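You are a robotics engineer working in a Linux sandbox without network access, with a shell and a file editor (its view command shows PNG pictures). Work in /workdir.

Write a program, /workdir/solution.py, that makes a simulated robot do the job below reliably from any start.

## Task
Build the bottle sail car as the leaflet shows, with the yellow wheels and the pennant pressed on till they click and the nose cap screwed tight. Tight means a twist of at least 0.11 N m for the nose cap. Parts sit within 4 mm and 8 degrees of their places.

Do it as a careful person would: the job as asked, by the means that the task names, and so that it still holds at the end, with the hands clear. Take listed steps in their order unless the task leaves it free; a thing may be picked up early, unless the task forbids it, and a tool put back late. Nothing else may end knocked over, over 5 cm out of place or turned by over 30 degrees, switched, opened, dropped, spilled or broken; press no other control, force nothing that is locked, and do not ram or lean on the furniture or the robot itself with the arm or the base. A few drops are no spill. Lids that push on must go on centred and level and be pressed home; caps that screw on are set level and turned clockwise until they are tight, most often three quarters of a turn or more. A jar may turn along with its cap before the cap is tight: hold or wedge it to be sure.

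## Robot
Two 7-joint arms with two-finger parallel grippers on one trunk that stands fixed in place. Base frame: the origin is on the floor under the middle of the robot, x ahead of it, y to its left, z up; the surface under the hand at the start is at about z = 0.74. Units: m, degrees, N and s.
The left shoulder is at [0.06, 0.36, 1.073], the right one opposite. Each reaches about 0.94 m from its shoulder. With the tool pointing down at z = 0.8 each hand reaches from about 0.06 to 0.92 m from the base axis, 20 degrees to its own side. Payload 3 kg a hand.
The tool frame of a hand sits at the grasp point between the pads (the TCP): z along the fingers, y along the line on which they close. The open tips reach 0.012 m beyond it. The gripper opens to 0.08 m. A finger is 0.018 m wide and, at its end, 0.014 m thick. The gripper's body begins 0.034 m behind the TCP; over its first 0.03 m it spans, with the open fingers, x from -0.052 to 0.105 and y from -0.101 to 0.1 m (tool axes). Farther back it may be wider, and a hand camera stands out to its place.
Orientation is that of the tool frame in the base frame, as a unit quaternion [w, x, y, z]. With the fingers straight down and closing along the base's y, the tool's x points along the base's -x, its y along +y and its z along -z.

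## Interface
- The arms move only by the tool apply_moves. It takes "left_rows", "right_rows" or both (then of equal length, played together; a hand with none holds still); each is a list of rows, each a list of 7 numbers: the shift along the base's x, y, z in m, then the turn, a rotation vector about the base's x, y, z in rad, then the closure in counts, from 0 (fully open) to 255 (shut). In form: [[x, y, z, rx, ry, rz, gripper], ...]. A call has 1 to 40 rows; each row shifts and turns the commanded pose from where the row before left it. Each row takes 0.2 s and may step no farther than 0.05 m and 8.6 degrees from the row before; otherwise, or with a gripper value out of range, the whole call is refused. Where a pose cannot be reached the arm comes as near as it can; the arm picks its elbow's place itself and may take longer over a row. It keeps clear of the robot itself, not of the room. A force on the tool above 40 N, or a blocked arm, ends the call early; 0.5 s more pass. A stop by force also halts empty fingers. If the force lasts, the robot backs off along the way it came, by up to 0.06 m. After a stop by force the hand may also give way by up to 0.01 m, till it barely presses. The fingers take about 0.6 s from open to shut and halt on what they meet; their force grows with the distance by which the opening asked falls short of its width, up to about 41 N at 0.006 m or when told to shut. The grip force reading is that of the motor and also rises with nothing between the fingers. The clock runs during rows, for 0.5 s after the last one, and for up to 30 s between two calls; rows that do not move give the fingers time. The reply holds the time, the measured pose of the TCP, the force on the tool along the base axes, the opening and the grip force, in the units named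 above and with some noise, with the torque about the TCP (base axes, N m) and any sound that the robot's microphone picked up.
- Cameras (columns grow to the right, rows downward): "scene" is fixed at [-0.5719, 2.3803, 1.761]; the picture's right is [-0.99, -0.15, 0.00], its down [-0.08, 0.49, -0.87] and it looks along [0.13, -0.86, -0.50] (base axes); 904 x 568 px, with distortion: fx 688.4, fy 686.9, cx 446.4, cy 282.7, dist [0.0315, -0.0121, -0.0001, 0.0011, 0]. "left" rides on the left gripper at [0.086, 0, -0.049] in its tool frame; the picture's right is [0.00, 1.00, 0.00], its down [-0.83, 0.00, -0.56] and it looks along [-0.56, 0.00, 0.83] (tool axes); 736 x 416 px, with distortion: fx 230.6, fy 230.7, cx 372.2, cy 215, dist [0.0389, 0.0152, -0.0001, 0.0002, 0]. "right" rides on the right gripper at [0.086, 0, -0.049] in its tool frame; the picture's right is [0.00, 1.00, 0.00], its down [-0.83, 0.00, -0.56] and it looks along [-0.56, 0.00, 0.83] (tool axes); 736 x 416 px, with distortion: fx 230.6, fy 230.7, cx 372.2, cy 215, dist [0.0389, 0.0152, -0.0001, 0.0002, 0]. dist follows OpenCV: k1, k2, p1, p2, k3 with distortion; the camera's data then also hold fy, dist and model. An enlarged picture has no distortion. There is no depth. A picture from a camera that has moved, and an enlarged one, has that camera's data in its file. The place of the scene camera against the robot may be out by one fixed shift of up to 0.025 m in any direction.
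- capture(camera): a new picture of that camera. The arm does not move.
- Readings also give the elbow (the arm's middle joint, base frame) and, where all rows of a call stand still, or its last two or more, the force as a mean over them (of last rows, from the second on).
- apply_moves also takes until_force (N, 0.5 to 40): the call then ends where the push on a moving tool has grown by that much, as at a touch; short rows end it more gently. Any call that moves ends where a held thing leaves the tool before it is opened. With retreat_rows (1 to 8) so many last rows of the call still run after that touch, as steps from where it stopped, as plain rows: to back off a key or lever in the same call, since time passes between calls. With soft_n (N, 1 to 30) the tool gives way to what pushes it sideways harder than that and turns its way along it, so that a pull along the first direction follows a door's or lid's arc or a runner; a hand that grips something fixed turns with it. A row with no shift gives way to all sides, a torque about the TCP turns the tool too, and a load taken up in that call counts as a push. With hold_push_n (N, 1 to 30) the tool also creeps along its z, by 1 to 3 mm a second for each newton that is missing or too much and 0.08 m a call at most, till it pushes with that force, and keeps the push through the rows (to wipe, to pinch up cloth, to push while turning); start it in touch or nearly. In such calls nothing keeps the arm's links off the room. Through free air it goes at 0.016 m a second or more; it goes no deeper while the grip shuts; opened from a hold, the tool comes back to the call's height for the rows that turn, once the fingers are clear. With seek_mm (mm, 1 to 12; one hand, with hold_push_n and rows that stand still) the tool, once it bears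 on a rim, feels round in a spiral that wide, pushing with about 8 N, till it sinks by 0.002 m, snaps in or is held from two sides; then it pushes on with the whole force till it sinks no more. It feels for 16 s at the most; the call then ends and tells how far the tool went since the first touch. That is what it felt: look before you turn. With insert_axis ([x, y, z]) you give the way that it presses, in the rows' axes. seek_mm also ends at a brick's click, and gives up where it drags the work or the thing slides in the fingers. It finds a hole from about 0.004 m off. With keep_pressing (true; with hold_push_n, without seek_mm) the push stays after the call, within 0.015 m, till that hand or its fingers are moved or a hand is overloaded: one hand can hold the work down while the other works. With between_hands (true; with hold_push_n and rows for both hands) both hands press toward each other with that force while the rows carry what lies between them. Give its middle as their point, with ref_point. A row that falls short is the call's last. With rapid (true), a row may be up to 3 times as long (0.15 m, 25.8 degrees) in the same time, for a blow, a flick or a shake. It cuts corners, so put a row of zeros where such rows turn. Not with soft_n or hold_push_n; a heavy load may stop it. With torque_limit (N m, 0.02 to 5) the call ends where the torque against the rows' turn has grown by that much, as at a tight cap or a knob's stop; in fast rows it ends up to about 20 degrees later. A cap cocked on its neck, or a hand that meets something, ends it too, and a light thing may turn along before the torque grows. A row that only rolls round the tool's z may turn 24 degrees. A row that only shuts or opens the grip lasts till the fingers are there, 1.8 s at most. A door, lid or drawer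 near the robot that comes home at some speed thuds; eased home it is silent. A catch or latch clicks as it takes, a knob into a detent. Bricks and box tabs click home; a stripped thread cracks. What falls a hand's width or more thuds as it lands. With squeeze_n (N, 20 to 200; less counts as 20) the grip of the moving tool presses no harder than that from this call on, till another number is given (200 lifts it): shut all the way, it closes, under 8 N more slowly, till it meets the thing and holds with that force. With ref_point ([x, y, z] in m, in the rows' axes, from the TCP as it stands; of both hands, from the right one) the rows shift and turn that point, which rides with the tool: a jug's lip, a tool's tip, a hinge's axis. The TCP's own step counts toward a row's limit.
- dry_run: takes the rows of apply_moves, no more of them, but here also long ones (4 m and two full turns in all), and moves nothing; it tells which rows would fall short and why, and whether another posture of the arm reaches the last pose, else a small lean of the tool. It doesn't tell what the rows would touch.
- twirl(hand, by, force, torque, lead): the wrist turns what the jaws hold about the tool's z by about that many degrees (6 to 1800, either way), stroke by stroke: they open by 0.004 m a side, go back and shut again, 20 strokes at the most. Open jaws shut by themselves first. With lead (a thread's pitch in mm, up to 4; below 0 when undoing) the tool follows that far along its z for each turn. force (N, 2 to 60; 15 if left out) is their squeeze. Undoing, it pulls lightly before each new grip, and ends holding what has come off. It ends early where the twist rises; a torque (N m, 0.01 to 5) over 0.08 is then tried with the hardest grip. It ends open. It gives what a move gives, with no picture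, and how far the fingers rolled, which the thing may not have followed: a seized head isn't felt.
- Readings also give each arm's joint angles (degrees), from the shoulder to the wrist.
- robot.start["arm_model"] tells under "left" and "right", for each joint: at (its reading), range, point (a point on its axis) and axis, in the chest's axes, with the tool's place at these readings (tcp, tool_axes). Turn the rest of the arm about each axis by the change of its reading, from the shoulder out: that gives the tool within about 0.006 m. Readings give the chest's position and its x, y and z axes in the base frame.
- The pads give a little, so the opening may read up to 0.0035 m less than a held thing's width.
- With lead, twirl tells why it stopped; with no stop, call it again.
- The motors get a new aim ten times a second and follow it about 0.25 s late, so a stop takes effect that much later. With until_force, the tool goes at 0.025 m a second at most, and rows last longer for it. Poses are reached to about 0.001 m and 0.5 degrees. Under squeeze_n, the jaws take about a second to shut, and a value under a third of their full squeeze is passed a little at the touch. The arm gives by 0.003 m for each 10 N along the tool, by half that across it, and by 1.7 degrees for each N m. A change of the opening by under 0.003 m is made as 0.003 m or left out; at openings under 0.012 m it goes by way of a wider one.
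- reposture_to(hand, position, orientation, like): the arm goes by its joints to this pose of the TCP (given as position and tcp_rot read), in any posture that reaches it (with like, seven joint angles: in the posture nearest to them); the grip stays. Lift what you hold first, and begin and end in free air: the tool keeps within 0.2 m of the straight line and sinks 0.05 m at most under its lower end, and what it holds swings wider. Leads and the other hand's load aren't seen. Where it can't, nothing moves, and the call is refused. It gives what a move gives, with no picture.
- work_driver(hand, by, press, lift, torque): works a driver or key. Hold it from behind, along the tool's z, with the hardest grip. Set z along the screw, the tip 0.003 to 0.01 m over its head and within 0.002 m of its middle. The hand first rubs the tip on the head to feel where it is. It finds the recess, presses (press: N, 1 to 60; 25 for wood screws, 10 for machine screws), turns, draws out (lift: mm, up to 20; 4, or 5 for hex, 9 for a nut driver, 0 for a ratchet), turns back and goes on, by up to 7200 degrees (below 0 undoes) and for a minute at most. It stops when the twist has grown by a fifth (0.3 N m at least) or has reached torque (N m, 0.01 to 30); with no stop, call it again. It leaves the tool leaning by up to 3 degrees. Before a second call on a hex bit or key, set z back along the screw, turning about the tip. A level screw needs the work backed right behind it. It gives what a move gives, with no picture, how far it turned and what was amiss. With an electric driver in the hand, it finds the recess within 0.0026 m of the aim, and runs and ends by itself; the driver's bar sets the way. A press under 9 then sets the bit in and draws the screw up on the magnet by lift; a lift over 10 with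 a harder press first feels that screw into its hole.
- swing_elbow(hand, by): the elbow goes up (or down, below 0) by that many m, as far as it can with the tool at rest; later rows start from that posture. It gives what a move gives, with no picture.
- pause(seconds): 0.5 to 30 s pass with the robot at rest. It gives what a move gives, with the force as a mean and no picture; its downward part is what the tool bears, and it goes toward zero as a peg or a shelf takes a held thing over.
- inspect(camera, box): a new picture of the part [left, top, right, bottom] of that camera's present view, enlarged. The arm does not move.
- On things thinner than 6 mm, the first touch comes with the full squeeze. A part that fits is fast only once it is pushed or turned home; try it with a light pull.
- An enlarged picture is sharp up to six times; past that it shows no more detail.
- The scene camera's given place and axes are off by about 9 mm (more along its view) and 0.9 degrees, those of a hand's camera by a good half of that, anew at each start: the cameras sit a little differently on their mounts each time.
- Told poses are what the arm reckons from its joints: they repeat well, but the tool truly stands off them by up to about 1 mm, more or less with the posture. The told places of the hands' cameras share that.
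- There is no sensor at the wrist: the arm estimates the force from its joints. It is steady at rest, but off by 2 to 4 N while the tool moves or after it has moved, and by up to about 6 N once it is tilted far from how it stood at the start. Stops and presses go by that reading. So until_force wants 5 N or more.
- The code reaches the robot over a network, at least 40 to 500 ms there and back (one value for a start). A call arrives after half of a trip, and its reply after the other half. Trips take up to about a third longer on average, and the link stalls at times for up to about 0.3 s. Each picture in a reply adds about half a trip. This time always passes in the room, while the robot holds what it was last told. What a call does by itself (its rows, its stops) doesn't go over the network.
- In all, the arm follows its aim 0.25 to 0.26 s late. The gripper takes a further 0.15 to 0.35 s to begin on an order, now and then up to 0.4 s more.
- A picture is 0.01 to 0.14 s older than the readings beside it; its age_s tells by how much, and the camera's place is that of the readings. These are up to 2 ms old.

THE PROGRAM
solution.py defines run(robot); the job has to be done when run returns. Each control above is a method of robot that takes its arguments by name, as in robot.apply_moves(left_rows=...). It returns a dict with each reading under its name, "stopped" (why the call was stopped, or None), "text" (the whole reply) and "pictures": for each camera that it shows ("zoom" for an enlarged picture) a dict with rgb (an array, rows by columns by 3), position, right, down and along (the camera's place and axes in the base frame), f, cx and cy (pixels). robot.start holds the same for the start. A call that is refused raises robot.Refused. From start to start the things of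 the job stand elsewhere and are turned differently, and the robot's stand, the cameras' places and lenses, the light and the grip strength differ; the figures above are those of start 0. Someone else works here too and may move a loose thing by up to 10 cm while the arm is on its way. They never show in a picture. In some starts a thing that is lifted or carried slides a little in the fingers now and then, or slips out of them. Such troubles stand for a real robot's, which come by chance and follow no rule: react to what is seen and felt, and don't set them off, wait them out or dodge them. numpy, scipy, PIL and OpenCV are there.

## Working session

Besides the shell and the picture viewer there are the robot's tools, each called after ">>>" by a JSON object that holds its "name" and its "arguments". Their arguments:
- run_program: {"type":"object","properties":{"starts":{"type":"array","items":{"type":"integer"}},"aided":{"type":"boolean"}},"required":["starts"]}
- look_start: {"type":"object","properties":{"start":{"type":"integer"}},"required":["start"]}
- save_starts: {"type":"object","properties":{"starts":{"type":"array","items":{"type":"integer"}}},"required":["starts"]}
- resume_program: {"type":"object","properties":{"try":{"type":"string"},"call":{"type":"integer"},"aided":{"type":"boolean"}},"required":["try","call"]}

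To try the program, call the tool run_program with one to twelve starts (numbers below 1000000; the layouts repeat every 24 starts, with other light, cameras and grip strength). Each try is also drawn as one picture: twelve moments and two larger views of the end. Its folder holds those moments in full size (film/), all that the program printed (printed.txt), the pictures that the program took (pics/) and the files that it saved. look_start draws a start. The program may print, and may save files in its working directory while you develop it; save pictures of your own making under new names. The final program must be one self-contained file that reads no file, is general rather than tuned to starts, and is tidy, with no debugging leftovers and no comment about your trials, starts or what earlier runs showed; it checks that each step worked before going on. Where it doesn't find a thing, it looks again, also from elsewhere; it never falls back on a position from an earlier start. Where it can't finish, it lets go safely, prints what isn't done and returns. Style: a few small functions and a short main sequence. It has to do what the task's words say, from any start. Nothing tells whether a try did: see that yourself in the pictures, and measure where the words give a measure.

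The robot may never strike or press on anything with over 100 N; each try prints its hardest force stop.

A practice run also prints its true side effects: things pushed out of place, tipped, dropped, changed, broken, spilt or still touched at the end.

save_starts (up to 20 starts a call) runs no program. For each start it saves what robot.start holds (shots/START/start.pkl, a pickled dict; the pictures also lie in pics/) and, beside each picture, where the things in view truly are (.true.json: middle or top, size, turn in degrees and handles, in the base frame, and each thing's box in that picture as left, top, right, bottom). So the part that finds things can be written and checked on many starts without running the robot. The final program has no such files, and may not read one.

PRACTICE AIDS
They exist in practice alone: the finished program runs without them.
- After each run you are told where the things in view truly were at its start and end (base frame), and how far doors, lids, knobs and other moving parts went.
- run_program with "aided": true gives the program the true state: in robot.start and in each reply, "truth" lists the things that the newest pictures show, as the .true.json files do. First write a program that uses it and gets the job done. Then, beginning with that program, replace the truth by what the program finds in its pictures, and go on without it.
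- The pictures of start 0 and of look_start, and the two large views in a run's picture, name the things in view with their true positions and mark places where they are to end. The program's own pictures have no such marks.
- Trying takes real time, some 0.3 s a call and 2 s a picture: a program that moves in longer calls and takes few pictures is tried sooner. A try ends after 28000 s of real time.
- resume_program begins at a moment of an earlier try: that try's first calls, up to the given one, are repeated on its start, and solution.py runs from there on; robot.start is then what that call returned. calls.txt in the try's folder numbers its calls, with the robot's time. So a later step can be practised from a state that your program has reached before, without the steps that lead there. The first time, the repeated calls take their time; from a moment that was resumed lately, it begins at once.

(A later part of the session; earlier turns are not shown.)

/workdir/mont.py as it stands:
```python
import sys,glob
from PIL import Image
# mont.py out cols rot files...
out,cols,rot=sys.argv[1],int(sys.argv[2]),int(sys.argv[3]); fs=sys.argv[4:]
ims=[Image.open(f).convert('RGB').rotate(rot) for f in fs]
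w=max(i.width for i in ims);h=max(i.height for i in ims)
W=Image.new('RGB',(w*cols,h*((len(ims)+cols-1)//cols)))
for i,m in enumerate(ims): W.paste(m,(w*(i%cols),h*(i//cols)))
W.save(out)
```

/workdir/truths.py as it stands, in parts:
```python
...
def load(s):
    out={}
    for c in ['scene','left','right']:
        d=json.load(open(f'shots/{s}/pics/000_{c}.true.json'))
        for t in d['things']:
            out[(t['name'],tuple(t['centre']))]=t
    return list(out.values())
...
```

```bash
cd /workdir && cat src/e_planning.py src/f_handling.py
```

```text
# ---------------------------------------------------------------- planning

MIDDLE = np.array([600.0, 0.0])  # where both hands reach best
OPENING = 18  # how much wider than a thing the jaws are when they come to it


def arm_balls(arm, postures):
    """The middles of balls, 62 mm in radius, that cover the wrist and the forearm."""
    _, points, axes = arm.forward(np.atleast_2d(postures))
    elbow, wrist = points[:, 3], points[:, 5]
    return np.stack([wrist + 55 * axes[:, 5], wrist - 55 * axes[:, 5]]
                    + [wrist + share * (elbow - wrist) for share in (0.25, 0.5, 0.75)], axis=1)


class Room:
    """Tells how far a hand, at some opening and with some load, would be from everything else."""

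    def __init__(self, hand, width, load=(), ignore=(), extra=(), alone=False):
        self.hand, other = hand, hand.other
        ignore = [*hand.load, *ignore, *(other.load if alone else ())]
        things = [thing for thing in hand.cell.things if thing not in ignore] + list(extra)
        self.points = np.vstack([np.zeros(3)] + [moved(thing.pose, thing.kind.skin) for thing in things])
        self.balls = np.zeros((1, 3))
        if not alone:
            self.points = np.vstack([self.points, moved(other.pose, hand_skin(round(other.width)))])
            self.balls = arm_balls(other.arm, other.posture)[0]
        solids = fingers(round(width)) + HAND_BODY
        solids += [box(*np.c_[thing.kind.corners.min(axis=0), thing.kind.corners.max(axis=0)],
                       pose=inv(hand.pose) @ thing.pose) for thing in load]
        self.corners = np.vstack([solid.corners for solid in solids])
        self.planes = np.vstack([solid.planes for solid in solids])
        self.firsts = np.cumsum([0] + [len(solid.planes) for solid in solids[:-1]])
        self.tree = cKDTree(self.points)

    def at(self, tool, posture):
        corners, balls = moved(tool, self.corners), arm_balls(self.hand.arm, posture)[0]
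        gap = min((corners[:, 2] - self.hand.cell.floor(corners)).min(), balls[:, 2].min() - TABLE - 62,
                  self.tree.query(balls, distance_upper_bound=120)[0].min() - 62,
                  np.linalg.norm(balls[:, None] - self.balls, axis=2).min() - 124)
        near = ((self.points > corners.min(axis=0) - 30) & (self.points < corners.max(axis=0) + 30)).all(axis=1)
        if gap > 0 and near.any():
            points = moved(inv(tool), self.points[near])
            heights = self.planes[:, :3] @ points.T + self.planes[:, 3:]
            gap = min(gap, min(solid.max(axis=0).min() for solid in np.split(heights, self.firsts[1:])))
        return min(gap, 30.0)


@functools.lru_cache(None)
def hand_skin(width):
    return np.vstack([solid.skin(7) for solid in fingers(width) + HAND_BODY])


def joint_path(hand, start, posture, goal, goal_posture):
    """Tool poses, a row apart, that take the joints evenly from one posture to another."""
    tools = hand.arm.forward(np.linspace(posture, goal_posture, 80))[0]
    slips = np.linspace(step_between(tools[0], start), step_between(tools[-1], goal), 80)
    path = [start]
    for tool in map(stepped, tools, slips):
        if max(gap_between(path[-1], tool) / (32, 6.3)) > 1:
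            path += line(path[-1], tool, 48, 8.4)
    return path[1:] + line(path[-1], goal)


def route(hand, goal):
    """A clear way to a pose: straight if it is near, else by the joints and as high as need be."""
    room = Room(hand, hand.width, hand.load)
    ends = [hand.pose, goal]
    postures, strains = hand.arm.solve(ends)
    if np.isinf(strains[1]):
        return None
    margin = min(15, room.at(hand.pose, hand.posture) - 1, room.at(goal, postures[1]) - 1)
    for height in (0, 30, 80, 150, 230, 320):
        level = min(place_of(end)[2] for end in ends) + height
        tops = [shift(z=max(0, level - place_of(end)[2])) @ end for end in ends]
        postures, strains = hand.arm.solve(tops)
        postures[0] = hand.arm.solve(tops[0], hand.posture)[0][0]
        if np.isinf(strains[1]):
            continue
        path = line(ends[0], tops[0], 30) + joint_path(hand, tops[0], postures[0], tops[1], postures[1])
        path += line(tops[1], goal, 30)
        checks = [pose for a, b in zip(path, path[1:]) for pose in line(a, b, 20)]
        if all(room.at(tool, posture) >= margin for tool, posture in zip(checks, hand.arm.solve(checks)[0])):
            return path
    return None


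def travel(hand, goal):
    path = route(hand, goal)
    if path is None:
        raise Trouble(f"the {hand.side} hand has no clear way")
    stop = hand.follow(path + [goal] * 2)
    if stop or max(gap_between(hand.pose, goal) / (4, 2)) > 1:
        raise Trouble(f"the {hand.side} hand did not arrive: {stop}")


def park(hand):
    outward = 1 if hand.side == "left" else -1
    goal = shift(470, 390 * outward, 1080) @ DOWN
    if gap_between(hand.pose, goal)[0] > 5:
        travel(hand, goal)


def vantages(hand, point, distance, avoid=(), elevations=(30, 45, 65), targets=()):
    """Poses from which the camera sees a point, the best first: unblocked and unlike the eyes to avoid."""
    tools = []
    for azimuth, elevation, off_axis in itertools.product(range(0, 360, 20), elevations, (10, 30, 50)):
        frame = shift(*point) @ turn(z=azimuth) @ turn(y=elevation - 90 + off_axis) @ DOWN
        tools.append(frame @ turn(y=-off_axis) @ shift(z=-distance) @ turn(y=off_axis) @ shift(*-place_of(LENS)))
    postures, costs = hand.arm.solve(tools)
    eyes = place_of(np.array(tools) @ LENS)
    costs += np.abs(postures - hand.posture).max(axis=1) / 400
    for eye in avoid:
        costs += 2 * ((eyes - point) @ unit(eye - point) / distance) ** 2
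    bodies = [body for thing in hand.cell.things if thing not in targets for body in thing.bodies()]
    bodies += [(solid, hand.other.pose) for solid in fingers(round(hand.other.width)) + HAND_BODY]
    marks = point + 8 * np.vstack([np.eye(3), -np.eye(3)[:2]])
    room = Room(hand, hand.width, hand.load)
    usable = [i for i in np.argsort(costs)[:60] if costs[i] < np.inf and room.at(tools[i], postures[i]) > 20]
    for i in usable:
        costs[i] += 3 * np.any([solid.hides(moved(inv(pose), eyes[i]), moved(inv(pose), marks))
                                for solid, pose in bodies], axis=0).mean()
    return [tools[i] for i in sorted(usable, key=costs.__getitem__)]


def take_vantage(hand, point, distance, **wishes):
    """Brings the camera to a place from where it sees a point. Tells whether there was one."""
    for tool in vantages(hand, point, distance, **wishes)[:4]:
        if route(hand, tool):
            travel(hand, tool)
            return True
    return False


Grip = collections.namedtuple("Grip", "tool width cost")


@functools.lru_cache(None)
def grips(kind):
    """The ways to hold a part: the tool's pose in the part's frame."""
    return [Grip(shift(*middle) @ swung(np.eye(4), Y, closing) @ turn(y=tilt) @ turn(z=flip) @ shift(aside, 0, -back),
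                 width, 0.04 * (back + abs(aside)) + 0.1 * rank)
            for rank, (middle, closing, width) in enumerate(kind.pinches) for tilt in range(0, 360, 15)
            for flip in ((0,) if kind.spins else (0, 180))
            for aside, back in ((0, 0), (0, 4), (0, 8), (5, 8), (-5, 8))]


def alike_poses(kind, pose):
    """The poses in which a part would look and sit the same."""
    if not kind.spins:
        return np.array([pose])
    level = heading(pose[2, :2]) if abs(pose[2, 2]) < 0.99 else 0
    return np.array([pose @ turn(z=level + spin) for spin in range(0, 360, 15)])


class Reach:
    """What it costs to have a hand on a thing at some pose, for each of the thing's grips.

    The jaws are wider than the thing by opening there, and the hand comes and goes along way.
    """

    def __init__(self, hand, thing, pose, opening, way=Z, alone=True):
        self.hand, self.pose, self.way, self.grips = hand, pose, way, grips(thing.kind)
        self.tools = alike_poses(thing.kind, pose)[None] @ np.array([grip.tool for grip in self.grips])[:, None]
        tilts = np.degrees(np.arccos(-self.tools[..., 2, 2].clip(-1, 1)))
        self.costs, self.postures = np.full(tilts.shape, np.inf), np.zeros((*tilts.shape, 7))
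        self.postures[tilts < 65], self.costs[tilts < 65] = hand.arm.solve(self.tools[tilts < 65])
        self.costs += 0.3 * (tilts / 45) ** 2 + 2 * self.tools[..., 2, 1] ** 2
        self.least = self.costs.min(axis=1)
        self.rooms = {width: Room(hand, min(80, width + opening), (), [thing], [Thing(thing.kind, pose)], alone)
                      for width in {grip.width for grip in self.grips}}
        self.best = functools.lru_cache(None)(self.best)

    def best(self, index):
        """The cost of a grip with the room round it taken into account, and the tool's pose for it."""
        best, room = (np.inf, None), self.rooms[self.grips[index].width]
        for spin in np.argsort(self.costs[index]):
            cost, tool, posture = self.costs[index, spin], self.tools[index, spin], self.postures[index, spin]
            if cost >= best[0]:
                break
            gap = room.at(tool, posture)
            cost += 0.15 * max(0, 3 - gap)
            if gap > 0.8 and cost < best[0] and room.at(shift(*20 * self.way) @ tool, posture) > 0.8:
                best = cost, tool
        return best


def choose_grip(*reaches):
    """The cheapest grip that serves for all the reaches: its cost and its number."""
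    own = np.array([grip.cost for grip in reaches[0].grips])
    bounds, best = own + sum(reach.least for reach in reaches), (np.inf, -1)
    for index in np.argsort(bounds):
        if bounds[index] >= best[0]:
            break
        if all(reach.best(index)[0] < np.inf for reach in reaches):
            best = min(best, (own[index] + sum(reach.best(index)[0] for reach in reaches), index))
    return best


def outline_points(cell, thing):
    """Points on a thing and on all that rides on it, in its own frame."""
    group = [thing] + [other for other in cell.things if other.rides(thing)]
    return np.vstack([moved(inv(thing.pose) @ each.pose, np.r_[each.kind.corners, each.kind.skin]) for each in group])


def free_spot(cell, thing, up, yaw, near=MIDDLE):
    """Where on the table a thing can rest, turned so, with room round it: a cost and the pose."""
    pose = turn(z=yaw) @ swung(np.eye(4), up, Z) @ shift(*-thing.kind.middle)
    points = moved(pose, outline_points(cell, thing))
    foot = np.unique((points[:, :2] / 12).round(), axis=0) * 12
    others = [other for other in cell.things if other is not thing and not other.rides(thing)]
    taken = cKDTree(np.vstack([moved(other.pose, other.kind.skin)[:, :2] for other in others]))
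    places = near + np.array(list(itertools.product(range(-160, 200, 15), range(-240, 241, 15))))
    feet = places[:, None] + foot
    gaps = np.minimum(taken.query(feet, distance_upper_bound=60)[0], feet @ cell.edge[:2] - cell.edge[2] - 10).min(axis=1)
    costs = np.where(gaps > 12, np.linalg.norm(places - near, axis=1) / 250 + (50 - gaps).clip(0) / 50, np.inf)
    return costs.min(), shift(*places[costs.argmin()], TABLE - points[:, 2].min()) @ pose


def plan_regrip(cell, thing, starts, ends):
    """Where to set a thing down on the way, so that it can be taken anew with a grip that suits the ends.

    starts and ends give the reaches for each hand. Returns the hand, its grip's number and the stop's reach.
    """
    best, kind = (np.inf, None), thing.kind
    stops = [free_spot(cell, thing, up, yaw) for up in kind.stops
             for yaw in ((0,) if kind.spins and abs(up[2]) == 1 else range(0, 360, 30))]
    for cost, pose in sorted(stops, key=lambda stop: stop[0]):
        if cost >= best[0]:
            break
        there = {hand: Reach(hand, thing, pose, OPENING) for hand in {*starts, *ends}}
        cost += min(choose_grip(there[hand], *ends[hand])[0] for hand in ends)
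        for hand in starts:
            if cost < best[0]:
                extra, index = choose_grip(starts[hand], there[hand])
                best = min(best, (cost + extra, (hand, index, there[hand])), key=lambda plan: plan[0])
    return best


# ---------------------------------------------------------------- looking

def lying_doubt(thing):
    """How far a thing that rests somewhere may be from where it is thought to be."""
    return shift(*thing.middle), np.array([8, 8, 2, 3, 3, 10])


def held_doubt(hand):
    return hand.pose, np.array([4, 1.5, 4, 3, 6, 3])


def calibrate(hand, thing):
    """Finds how the camera sits on the hand, from several views of a thing that stays put."""
    views = []
    for _ in range(4):
        if take_vantage(hand, thing.middle, 300, avoid=[place_of(view.camera) for view in views], targets=[thing]):
            views.append(hand.view(thing.corners))
    for reach in (12, 3):
        score, = fit({thing: lying_doubt(thing)}, views, hand.cell.things, reach, views, np.repeat([4, 0.5], 3))
    hand.mount = inv(views[0].told) @ views[0].camera
    return score


def check(hand, thing, reach=6):
    """Measures anew where a thing is, with one picture from where the hand stands."""
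    doubt = held_doubt(thing.carrier) if isinstance(thing.carrier, Hand) else lying_doubt(thing)
    score, = fit({thing: doubt}, [hand.view(thing.corners)], hand.cell.things, reach)
    if score < 0.4:
        raise Trouble(f"the {thing.kind.name} is not where it was")


# ---------------------------------------------------------------- handling

def pick(reach, thing, index):
    """Takes a thing with one of its grips and lifts it."""
    hand, grip, tool = reach.hand, reach.grips[index], reach.best(index)[1]
    relative = inv(thing.pose) @ tool
    hand.set_jaws(min(80, grip.width + OPENING))
    travel(hand, shift(z=45) @ tool)
    check(hand, thing)
    tool = thing.pose @ relative
    hand.go(shift(z=15) @ tool)
    if hand.go(tool, 4, until_force=8):
        raise Trouble(f"the fingers met something at the {thing.kind.name}")
    hand.set_jaws(0, squeeze_n=200)
    state(hand, "shut")
    thing.ride(hand)
    hand.go(shift(z=40) @ hand.pose, 8)
    check(hand, thing)


def let_go(hand, way=Z, opening=10):
    """Opens the jaws and draws the hand away."""
    for thing in hand.load:
        if thing.carrier is hand:
            thing.ride(None)
    hand.set_jaws(min(80, hand.width + opening))
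    hand.go(shift(*40 * way) @ hand.pose, 10)


def aim_for(reach, thing, index):
    """The pose of a held thing that goes with the tool's pose planned for it."""
    return reach.best(index)[1] @ inv(reach.grips[index].tool)


def put(hand, thing, pose):
    """Sets a held thing down on the table."""
    travel(hand, shift(z=30) @ pose @ inv(thing.offset))
    check(hand, thing)
    tool = pose @ inv(thing.offset)
    hand.go(shift(z=4) @ tool, 10)
    hand.go(shift(z=-1.5) @ tool, 1.5, until_force=6)
    state(hand, "put")
    let_go(hand)
    check(hand, thing)


def fetch(cell, thing, ends):
    """Gets a thing into a hand with a grip that suits that hand's ends, setting it down on the way if need be."""
    for _ in range(3):
        starts = {hand: Reach(hand, thing, thing.pose, OPENING) for hand in cell.hands if not hand.load}
        cost, index, hand = min(((*choose_grip(starts[hand], *ends[hand]), hand) for hand in ends), key=lambda c: c[0])
        print("direct", cost, hand.side)
        if cost < np.inf:
            if not hand.other.load:
                park(hand.other)
            pick(starts[hand], thing, index)
            return hand, index
        cost, plan = plan_regrip(cell, thing, starts, ends)
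        if plan is None:
            break
        hand, index, stop = plan
        print("regrip", cost, hand.side, six(stop.pose))
        if not hand.other.load:
            park(hand.other)
        pick(starts[hand], thing, index)
        put(hand, thing, aim_for(stop, thing, index))
    raise Trouble(f"no grip on the {thing.kind.name} serves")


def doubt(thing):
    return held_doubt(thing.carrier) if isinstance(thing.carrier, Hand) else lying_doubt(thing)


def seated_pose(part, seat):
    """The pose of a part in its seat, with no needless spin."""
    if not part.kind.spins:
        return seat
    pose = swung(part.pose, Z, seat[:3, 2])
    return shift(*place_of(seat) - place_of(pose)) @ pose


def roll_path(cell, car, pose):
    """The poses through which the car tips over its red wheels' edges into a pose, close above the table."""
    points, path = outline_points(cell, car), []
    for roll in range(90, -1, -5):
        step = pose @ shift(0, -43, -21) @ turn(x=-roll) @ shift(0, 43, 21)
        path.append(shift(z=TABLE + 2 - moved(step, points)[:, 2].min()) @ step)
    return path


def tip_over(hand, car):
    """Lays the car on its red wheels; the table keeps the loose axles from sliding out."""
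    cell, plans = hand.cell, []
    room = Room(hand, 80, hand.load)
    bare = Room(hand, 80)
    for yaw in range(0, 360, 15):
        cost, pose = free_spot(cell, car, Y, yaw)
        tools = np.array(roll_path(cell, car, pose)) @ inv(car.offset)
        postures, strains = hand.arm.solve(tools[::3])
        if cost + strains.max() < np.inf and min(map(bare.at, tools[::3], postures)) > 5:
            plans.append((cost + strains.max(), yaw, tools))
    print([(round(c, 2), y) for c, y, t in plans])
    tools = min(plans, key=lambda plan: plan[0])[2]
    travel(hand, shift(z=40) @ tools[0])
    hand.go(tools[0], 10)
    state(hand, "low")
    hand.follow(list(tools[1:]) + [tools[-1]], until_force=12)
    state(hand, "rolled")
    hand.go(shift(z=-4) @ tools[-1], 1, until_force=6)
    state(hand, "down")
    let_go(hand, -hand.pose[:3, 2], 16)
    check(hand, car)
```

```bash
cd /workdir && cat dev.py mk.py mke.sh fake.py t2.py tw.py lib.py e6.py e5.py
```

```text
# ======== dev only
import pickle, base64, time, os
np.set_printoptions(precision=1, suppress=True, linewidth=200)
_N=[0]; _CELL=[None]
def six(T): return step_between(np.eye(4),T)
def draw(view,things,scene):
    im=(np.clip(view.rgb,0,1)**0.85*255).astype(np.uint8).copy()
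    bodies=[b for t in {*scene,*things} for b in t.bodies()]
    for t in things:
        m=Match(view,t,1.0,bodies)
        for p,o,s in zip(view.pixels(moved(t.pose,m.points)),m.offsets,m.strengths):
            ok=abs(o)<max(1.2,0.6*m.scale)
            cv2.circle(im,tuple((p*16).round().astype(int)),16,(0,255,0) if ok and s>0.2 else (255,255,0) if ok else (255,0,0),-1,cv2.LINE_AA,4)
    return im[::-1,::-1]
_fit=fit
def fit(doubts,views,scene,reach,*a,**k):
    before=[t.pose for t in doubts]; t0=time.process_time()
    r=_fit(doubts,views,scene,reach,*a,**k)
    if _CELL[0] is not None and not getattr(fit,'quiet',False):
        _N[0]+=1; dt=time.process_time()-t0
        print(f'  fit#{_N[0]} t={_CELL[0].reply["t"]:.0f} ({dt:.1f}s)',*[f'{t.kind.name} {s:.2f} d={step_between(b,t.pose)}' for t,b,s in zip(doubts,before,r)])
        cv2.imwrite(f'fit{_N[0]:03d}.jpg',np.hstack([draw(v,list(doubts),scene) for v in views[-2:]])[...,::-1])
    return r
_call=Cell.call; _init=Cell.__init__
def _i(self,robot): _init(self,robot); _CELL[0]=self; self.n=0
def _c(self,control,**a):
    _call(self,control,**a); r=self.reply
    extra={k:v for k,v in r.items() if k not in ('text','pictures','t','stopped') and not k.startswith(('left','right','chest'))}
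    if r['stopped'] or extra: print('  ! t=%.1f'%r['t'],r['stopped'],extra)
Cell.__init__=_i; Cell.call=_c
KINDS={k.name:k for k in list(globals().values()) if isinstance(k,Kind)}
def state(h,tag=''): print(tag,h.side,'t=%.1f'%h.cell.reply['t'],place_of(h.pose),'w%.1f'%h.width,'F',h.force,'M',h.cell.reply[h.side+'_torque'])
def save(cell,name):
    idx=lambda c: None if c is None else c.side if isinstance(c,Hand) else cell.things.index(c)
    d=dict(things=[(t.kind.name,t.offset,idx(t.carrier),{k:v for k,v in t.__dict__.items() if k not in ('kind','offset','carrier')}) for t in cell.things],reply={k:v for k,v in cell.reply.items() if k not in('pictures','text','arm_model')},hands=[(h.closure,h.mount,h.gains) for h in cell.hands])
    pickle.dump(d,open(f'state_{name}.pkl','wb')); print('SAVED',name,'t=%.2f'%cell.reply['t'])
def restore(cell,blob):
    d=pickle.loads(base64.b64decode(blob))
    cell.things=[Thing(KINDS[n] if n in KINDS else holder_kind(KINDS[n.replace(' holder','')]),o) for n,o,c,e in d['things']]
    for t,(n,o,c,e) in zip(cell.things,d['things']):
        t.carrier=None if c is None else getattr(cell,c) if isinstance(c,str) else cell.things[c]; t.__dict__.update(e)
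    for h,(c,m,g) in zip(cell.hands,d['hands']): h.closure,h.mount,h.gains=c,m,g
# mk.py [final | exp.py [state.pkl]]
import sys,glob,base64
src=''.join(open(f).read() for f in sorted(glob.glob('src/?_*.py')))
if sys.argv[1:2]!=['final']:
    src+=open('dev.py').read()
    if len(sys.argv)>2: src+='\nSTATE=%r\n'%base64.b64encode(open(sys.argv[2],'rb').read())
    if len(sys.argv)>1: src+=open(sys.argv[1]).read()
open('solution.py','w').write(src)
#!/bin/bash
# mke.sh exp.py start [state.pkl]
python - <<PY
import truths
open('/tmp/exp.py','w').write(open('tw.py').read()+'TRUTH=%r\n'%truths.load($2)+open('$1').read())
PY
python mk.py /tmp/exp.py $3
# kinematic stand-in for the robot (dev only)
exec(open('/workdir/lib.py').read())
import truths
class Fake:
    class Refused(Exception): pass
    def __init__(s,n):
        s.start=pickle.load(open(f'/workdir/shots/{n}/start.pkl','rb')); s.r={k:v for k,v in s.start.items() if k!='arm_model'}; s.cell=None; s.calls=0
    def apply_moves(s,**k):
        s.calls+=1
        for h in s.cell.hands:
            rows=k.get(h.side+'_rows')
            if not rows: continue
            T,q=h.pose,h.posture; assert len(rows)<=40
            for r in rows:
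                assert np.linalg.norm(r[:3])<=.05 and np.linalg.norm(r[3:6])<=np.radians(8.6),r
                T=stepped(T,np.array(r[:6])/np.repeat([1e-3,np.pi/180],3))
                q,st=h.arm.solve(T,q); q=q[0]
                if np.isinf(st[0]): print('   fake: near limit',h.side,q)
            s.r=dict(s.r); s.r['t']+=0.2*len(rows)+0.8
            s.r[h.side+'_position']=list(place_of(T)/1000); s.r[h.side+'_tcp_rot']=list(np.roll(Rotation.from_matrix(T[:3,:3]).as_quat(),1)); s.r[h.side+'_joint angles']=list(q)
            w=80*(1-rows[-1][6]/255); s.r[h.side+'_width']=(max(w,getattr(h,'expect',0)) if rows[-1][6]==255 else w)/1000
        return s.r
exec(open('fake.py').read())
src=open('solution.py').read(); exec(src[src.index('\nSTATE=') if '\nSTATE=' in src else src.index('# world from truth'):])
import sys
r=Fake(1); _c0=Cell.__init__
def ci(s,robot): _c0(s,robot); robot.cell=s
Cell.__init__=ci
Hand.view=lambda s,*a: type('V',(),dict(camera=s.pose@LENS,told=s.pose@LENS))
fit=lambda d,*a,**k:[1]*len(d)
save=lambda *a:0
_rs=restore
def restore(cell,b):
    _rs(cell,b); d=pickle.loads(base64.b64decode(b))
    if 'reply' in d:
        r.r=cell.reply=d['reply']
        for h in cell.hands: h.read()
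_sj=Hand.set_jaws
def sj(s,w,**k):
    if w==0: s.expect=42
    _sj(s,w,**k)
Hand.set_jaws=sj
t=time.time(); run(r); print(time.time()-t)
# world from truth (dev only)
def holder_kind(kind): return Kind(kind.name+' holder',None,kind.stand[1],[])
def truth_world(cell,T):
    out=[]
    for t in T:
        c=1000*np.array(t['centre']); n=t['name']; yaw=t['yaw']; z=1000*t['foot_top_z'][0]
        def put(k,up,yaw,z,hold=False):
            th=Thing(k,k.resting(up,yaw,np.r_[c[:2],z])); out.append(th)
            if hold: out.append(Thing(holder_kind(k),th.pose))
        if 'chassis' in n: put(CHASSIS,Z,yaw,740)
        elif 'axle' in n: put(AXLE,-X,yaw-90,749,True)
        elif 'cap wheel' in n: put(WHEEL,-X,yaw+90,749,True)
        elif 'bottle' in n: put(BOTTLE,Z,0,z)
        elif 'nose cap' in n: put(CAP,Z,0,z)
        elif 'fin' in n: put(FIN,Z,yaw,749,True)
        elif 'sail mast' in n: put(MAST,Z,yaw,749,True)
        elif 'striped' in n: put(SAIL,Z,yaw,749,True)
        elif 'pennant' in n: put(PENNANT,(-0.2,1,0),yaw,float(740 if c[2]<750 else 749))
        elif 'board' in n: put(BOARD,Z,yaw,740)
        elif 'leaflet' in n: out.append(Thing(LEAFLET,shift(c[0],c[1],740)@turn(z=yaw+90)@shift(-96)))
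    cell.things=out
import glob as _g
exec(''.join(open(f).read() for f in sorted(_g.glob('/workdir/src/?_*.py')))+open('/workdir/dev.py').read())
def run(robot):
    cell=Cell(robot); restore(cell,STATE); L,R=cell.hands; cell.edge=np.array([1,0,490.])
    car=cell.all(CHASSIS)[0]; axle=cell.all(AXLE)[0]
    seat=car.pose@SEATS['front axle']
    b=Reach(L,axle,seat,10,seat[:3,2],False)
    b.least[[g.tool[2,0]>0 for g in b.grips]]=np.inf
    h,i=fetch(cell,axle,{L:[b]})
    travel(L,shift(*seat[:3,2]*82)@b.best(i)[1])
    def tool(out):
        seat=car.pose@SEATS['front axle']; return shift(*seat[:3,2]*out)@seated_pose(axle,seat)@inv(axle.offset)
    def rel(): print('   rel tip',np.array2string(moved(inv(car.pose)@axle.pose,[0,0,-72]),precision=2),'dir',np.degrees((inv(car.pose)@axle.pose)[[0,2],2]))
    def look():
        pts=np.r_[axle.corners,moved(car.pose,[[-100,-28,10],[-10,-28,36],[-100,28,10]])]
        vs=[L.view(pts),R.view(pts)]
        fit({axle:doubt(axle),car:doubt(car)},vs,cell.things,4,vs[1:],np.repeat([1.5,.2],3)); rel()
    look(); L.go(tool(75),2); look()
    for out in (65,3,-2):
        T=tool(out); L.go(T,4 if out==3 else 1,until_force=7); print(out,'err',np.array2string(step_between(T,L.pose),precision=2),L.force,R.force)
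    L.go(tool(0)); let_go(L,unit([0,1,1])); axle.ride(car); park(L)
    save(cell,'axles')
    tip_over(R,car); print(six(car.pose)); park(R); save(cell,'tipped')
    wheel=cell.all(WHEEL)[1]; seat=car.pose@SEATS['rear wheel']
    ends={h:[Reach(h,wheel,seat,10)] for h in cell.hands}
    h,i=fetch(cell,wheel,ends); T=ends[h][0].best(i)[1]; print(T)
    travel(h,shift(z=22)@T)
    mouth=place_of(seat)+10*Z
    print(take_vantage(h.other,mouth,260,avoid=[h.eye],elevations=(15,25,35),targets=[car,wheel,*cell.all(AXLE)]))
    pts=np.r_[wheel.corners,moved(car.pose,[[100,-28,10],[10,-28,36],[100,28,10]])]
    vs=[h.view(pts),h.other.view(pts)]
    fit({wheel:doubt(wheel),car:doubt(car)},vs,cell.things,4,vs[1:],np.repeat([1.5,.2],3)); print(six(inv(car.pose)@wheel.pose))
    save(cell,'wheel')
def run(robot):
    cell=Cell(robot); restore(cell,STATE); L,R=cell.hands; cell.edge=np.array([1,0,490.])
    L.mount=screw([3.3,2.6,-3.5,0,-.27,-.42]); R.mount=screw([2.73,-1.67,-4.2,0,0,-.3])
    car=cell.all(CHASSIS)[0]; axle=cell.all(AXLE)[1]
    print(list(robot.inspect(camera='left',box=[0,0,736,416]).keys()))
    def tool(out):
        seat=car.pose@SEATS['rear axle']; return shift(*seat[:3,2]*out)@seated_pose(axle,seat)@inv(axle.offset)
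    def rel(): print('   rel tip',np.array2string(moved(inv(car.pose)@axle.pose,[0,0,-72]),precision=2),'dir',np.degrees((inv(car.pose)@axle.pose)[[0,2],2]))
    def look():
        pts=np.r_[axle.corners,moved(car.pose,[[100,-28,10],[10,-28,36],[100,28,10]])]
        vs=[L.view(pts),R.view(pts)]
        p=(axle.pose,car.pose)
        fit({axle:doubt(axle),car:doubt(car)},vs[:1],cell.things,4); rel(); axle.pose,car.pose=p
        fit({axle:doubt(axle),car:doubt(car)},vs,cell.things,4,vs[1:],np.repeat([1.5,.2],3)); rel()
    check(R,car); check(L,axle)
    L.go(tool(80),5); look()
    L.go(tool(75),2); look()
    for out in (71,68,65,55,40,20,5,1):
        T=tool(out); L.go(T,1 if out>60 else 3,until_force=7); print(out,'err',np.array2string(step_between(T,L.pose),precision=2),L.force,R.force)
        if cell.reply['stopped']: break
    else:
        T=tool(-5); L.go(T,1,until_force=12); print('err',np.array2string(step_between(T,L.pose),precision=2),L.force,R.force)
        P=L.pose; L.follow([P]*3); print('still',step_between(P,L.pose),L.force,R.force)
        P=L.pose; L.go(shift(y=6)@P,1); print('pull',step_between(P,L.pose),L.force,R.force)
        L.go(tool(0),1); print('back',step_between(tool(0),L.pose),L.force,R.force)
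        look()
        let_go(L,unit([0,1,1])); axle.ride(car)
    save(cell,'in')
```

```bash
cd /workdir && ls runs runs/010_start1 start0/pics pics shots/1 shots/1/pics && tail -5 runs/010_start1/calls.txt && cat runs/010_start1/printed.txt | tail -40 && cat truths.py && cat shots/1/pics/*scene.true.json | python -c "import json,sys; d=json.load(sys.stdin); print(json.dumps(d)[:6000])"
```

```text
pics:

runs:
003_start1
004_start1
005_start1
006_start1
007_start1
008_start1
009_start1
010_start1

runs/010_start1:
calls.txt
film
film.png
fit001.jpg
fit002.jpg
fit003.jpg
fit004.jpg
pics
printed.txt
solution.py
state_axles.pkl

shots/1:
pics
start.pkl

shots/1/pics:
000_left.json
000_left.png
000_left.true.json
000_right.json
000_right.png
000_right.true.json
000_scene.json
000_scene.png
000_scene.true.json

start0/pics:
000_left.json
000_left.png
000_right.json
000_right.png
000_scene.json
000_scene.png
115 267.4 s apply_moves
116 268.5 s apply_moves
117 270.0 s apply_moves
118 271.6 s apply_moves
119 277.2 s apply_moves
direct 1.1673735024492635 left
  fit#1 t=234 (0.1s) axle 0.95 d=[ 0.2 -1.1  0.9  0.3  0.4 -0.3]
shut left t=240.0 [652.9 359.5 770.5] w41.0 F [-0.5 -2.3  1.2] M [0.17, 0.06, 0.17]
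  fit#2 t=242 (0.1s) axle 0.90 d=[-0.4 -1.3  0.2  1.  -0.4  0.8]
  fit#3 t=254 (0.3s) axle 0.88 d=[ 1.  -0.6 -0.6  0.1  0.3 -0.2] chassis 0.98 d=[-0.5 -0.2 -0.   0.5  0.1  0.2]
   rel tip [-67.64 -39.87   0.54] dir [ 0.2 -1. ]
  fit#4 t=257 (0.4s) axle 0.87 d=[-0.3  0.3  0.2  0.1  0.2 -0.1] chassis 0.97 d=[ 0.2  0.2  0.2 -0.1  0.1 -0. ]
   rel tip [-66.6  -33.7    0.45] dir [0.2 0.1]
65 err [-0.62  0.49 -0.84  0.08 -0.    0.24] [ 0.1 -1.  -0.5] [-4.3 -1.1 -2.7]
3 err [-0.47 -0.21 -0.4   0.18 -0.03 -0.17] [ 1.3 -1.7 -0.6] [-4.  -0.6 -2.5]
-2 err [ 0.44  0.69 -0.35 -0.18  0.   -0.17] [ 0.2  1.8 -4.1] [-5.  -3.4 -2.1]
SAVED axles t=277.20
[]
Traceback (most recent call last):
  File "solution.py", line 1089, in run
    tip_over(R,car); print(six(car.pose)); park(R); save(cell,'tipped')
    ~~~~~~~~^^^^^^^
  File "solution.py", line 991, in tip_over
    tools = min(plans, key=lambda plan: plan[0])[2]
            ~~~^^^^^^^^^^^^^^^^^^^^^^^^^^^^^^^^^
ValueError: min() iterable argument is empty
import json,pickle
def load(s):
    out={}
    for c in ['scene','left','right']:
        d=json.load(open(f'shots/{s}/pics/000_{c}.true.json'))
        for t in d['things']:
            out[(t['name'],tuple(t['centre']))]=t
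    return list(out.values())
if __name__=='__main__':
  for s in range(24):
    st=pickle.load(open(f'shots/{s}/start.pkl','rb'))
    print('==',s, st['left_position'], st['right_position'], st['chest position'])
    for t in sorted(load(s),key=lambda t:t['name']):
        print('  %-14s'%t['name'][-14:],t['centre'],t['size'],t['yaw'],t['tilt'],t['foot_top_z'])
{"time_s": 0.0, "things": [{"name": "car chassis", "centre": [0.685, 0.002, 0.762], "size": [0.2, 0.06, 0.043], "yaw": -112.0, "tilt": 0, "foot_top_z": [0.74, 0.783], "box": [181, 152, 230, 184]}, {"name": "wheel axle", "centre": [0.688, 0.356, 0.77], "size": [0.042, 0.042, 0.084], "yaw": -98.0, "tilt": 90, "foot_top_z": [0.749, 0.791], "box": [147, 218, 176, 232]}, {"name": "wheel axle", "centre": [0.677, 0.282, 0.77], "size": [0.042, 0.042, 0.084], "yaw": -98.0, "tilt": 90, "foot_top_z": [0.749, 0.791], "box": [161, 205, 189, 218]}, {"name": "body bottle", "centre": [0.547, 0.1, 0.802], "size": [0.044, 0.044, 0.125], "yaw": -83.0, "tilt": 0, "foot_top_z": [0.74, 0.865], "box": [223, 157, 241, 194]}, {"name": "sail mast", "centre": [0.752, -0.371, 0.837], "size": [0.015, 0.015, 0.175], "yaw": -87.0, "tilt": 1, "foot_top_z": [0.749, 0.924], "box": [217, 77, 227, 115]}, {"name": "striped sail", "centre": [0.733, -0.253, 0.794], "size": [0.073, 0.013, 0.092], "yaw": -87.0, "tilt": 2, "foot_top_z": [0.747, 0.841], "box": [210, 115, 223, 140]}, {"name": "tail fin", "centre": [0.623, -0.356, 0.774], "size": [0.044, 0.004, 0.05], "yaw": -87.0, "tilt": 0, "foot_top_z": [0.749, 0.799], "box": [255, 110, 257, 124]}, {"name": "cap wheel", "centre": [0.81, 0.34, 0.77], "size": [0.042, 0.042, 0.012], "yaw": -98.0, "tilt": 90, "foot_top_z": [0.747, 0.792], "box": [119, 210, 131, 224]}, {"name": "cap wheel", "centre": [0.799,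 0.266, 0.77], "size": [0.042, 0.042, 0.012], "yaw": -98.0, "tilt": 90, "foot_top_z": [0.747, 0.792], "box": [134, 198, 145, 211]}, {"name": "nose cap", "centre": [0.555, 0.021, 0.746], "size": [0.032, 0.032, 0.013], "yaw": 124.0, "tilt": 0, "foot_top_z": [0.74, 0.753], "box": [237, 173, 245, 181]}, {"name": "mast pennant", "centre": [0.543, -0.118, 0.745], "size": [0.042, 0.016, 0.04], "yaw": 3.0, "tilt": 90, "foot_top_z": [0.733, 0.757], "box": [253, 153, 261, 161]}, {"name": "sail car first parts board", "centre": [0.73, 0.274, 0.756], "size": [0.25, 0.24, 0.032], "yaw": -98.0, "tilt": 0, "foot_top_z": [0.74, 0.772], "box": [104, 188, 214, 243]}, {"name": "sail car second parts board", "centre": [0.675, -0.295, 0.757], "size": [0.25, 0.24, 0.035], "yaw": -87.0, "tilt": 0, "foot_top_z": [0.74, 0.775], "box": [197, 113, 278, 150]}, {"name": "leaflet", "centre": [1.009, 0.022, 0.873], "size": [0.42, 0.193, 0.265], "yaw": -84.0, "tilt": 0, "foot_top_z": [0.74, 1.005], "box": [46, 72, 164, 202]}]}
```

View /workdir/start0/pics/000_scene.png

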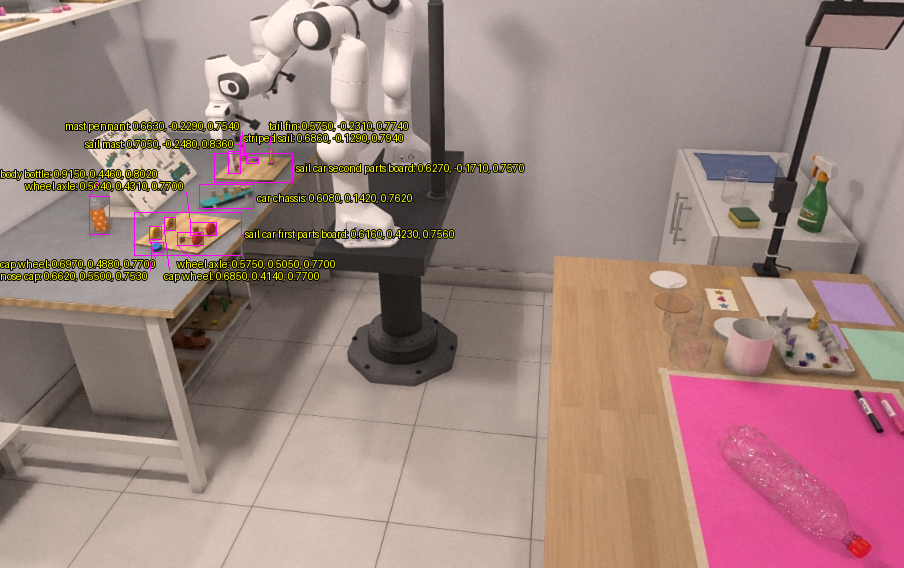

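View /workdir/runs/010_start1/film.png

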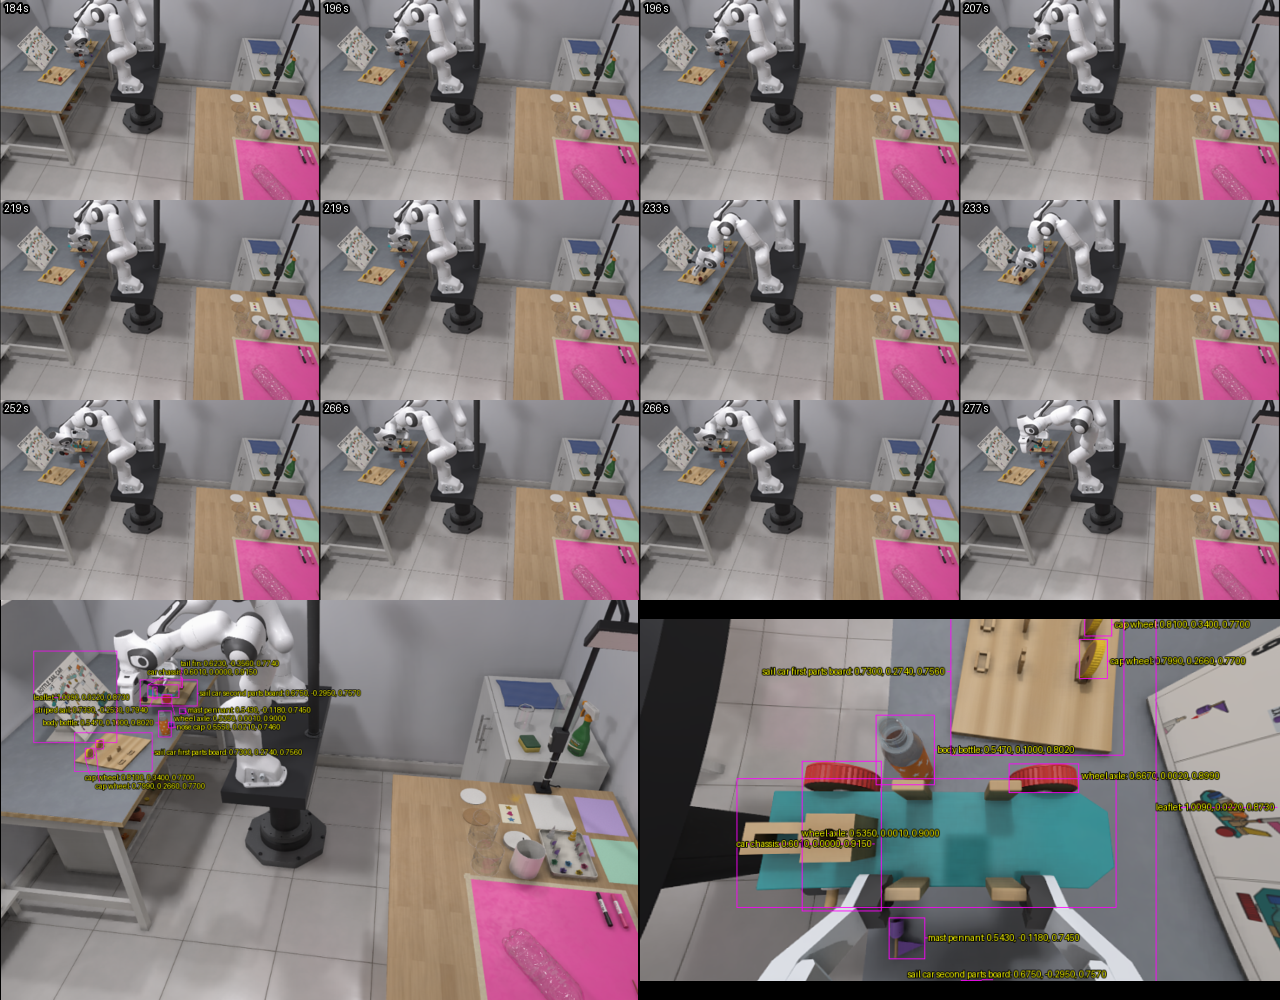

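```bash
cd /workdir && ls runs/003_start1 runs/003_start1/pics | head -60; ls runs/004_start1/pics | head -80
```

```text
runs/003_start1:
calls.txt
film
film.png
pics
printed.txt
solution.py

runs/003_start1/pics:
000_left.json
000_left.png
000_right.json
000_right.png
000_scene.json
000_scene.png
003_left.json
003_left.png
004_zoom.json
004_zoom.png
005_zoom.json
005_zoom.png
006_zoom.json
006_zoom.png
008_zoom.json
008_zoom.png
009_zoom.json
009_zoom.png
000_left.json
000_left.png
000_right.json
000_right.png
000_scene.json
000_scene.png
003_left.json
003_left.png
004_zoom.json
004_zoom.png
005_zoom.json
005_zoom.png
007_zoom.json
007_zoom.png
008_zoom.json
008_zoom.png
009_zoom.json
009_zoom.png
010_zoom.json
010_zoom.png
011_zoom.json
011_zoom.png
012_zoom.json
012_zoom.png
013_zoom.json
013_zoom.png
```

```bash
cd /workdir && python mont.py /tmp/m.png 2 180 runs/003_start1/pics/00[45689]_zoom.png && python -c "
from PIL import Image; print(Image.open('/tmp/m.png').size)"
```

```text
(1472, 1248)
```

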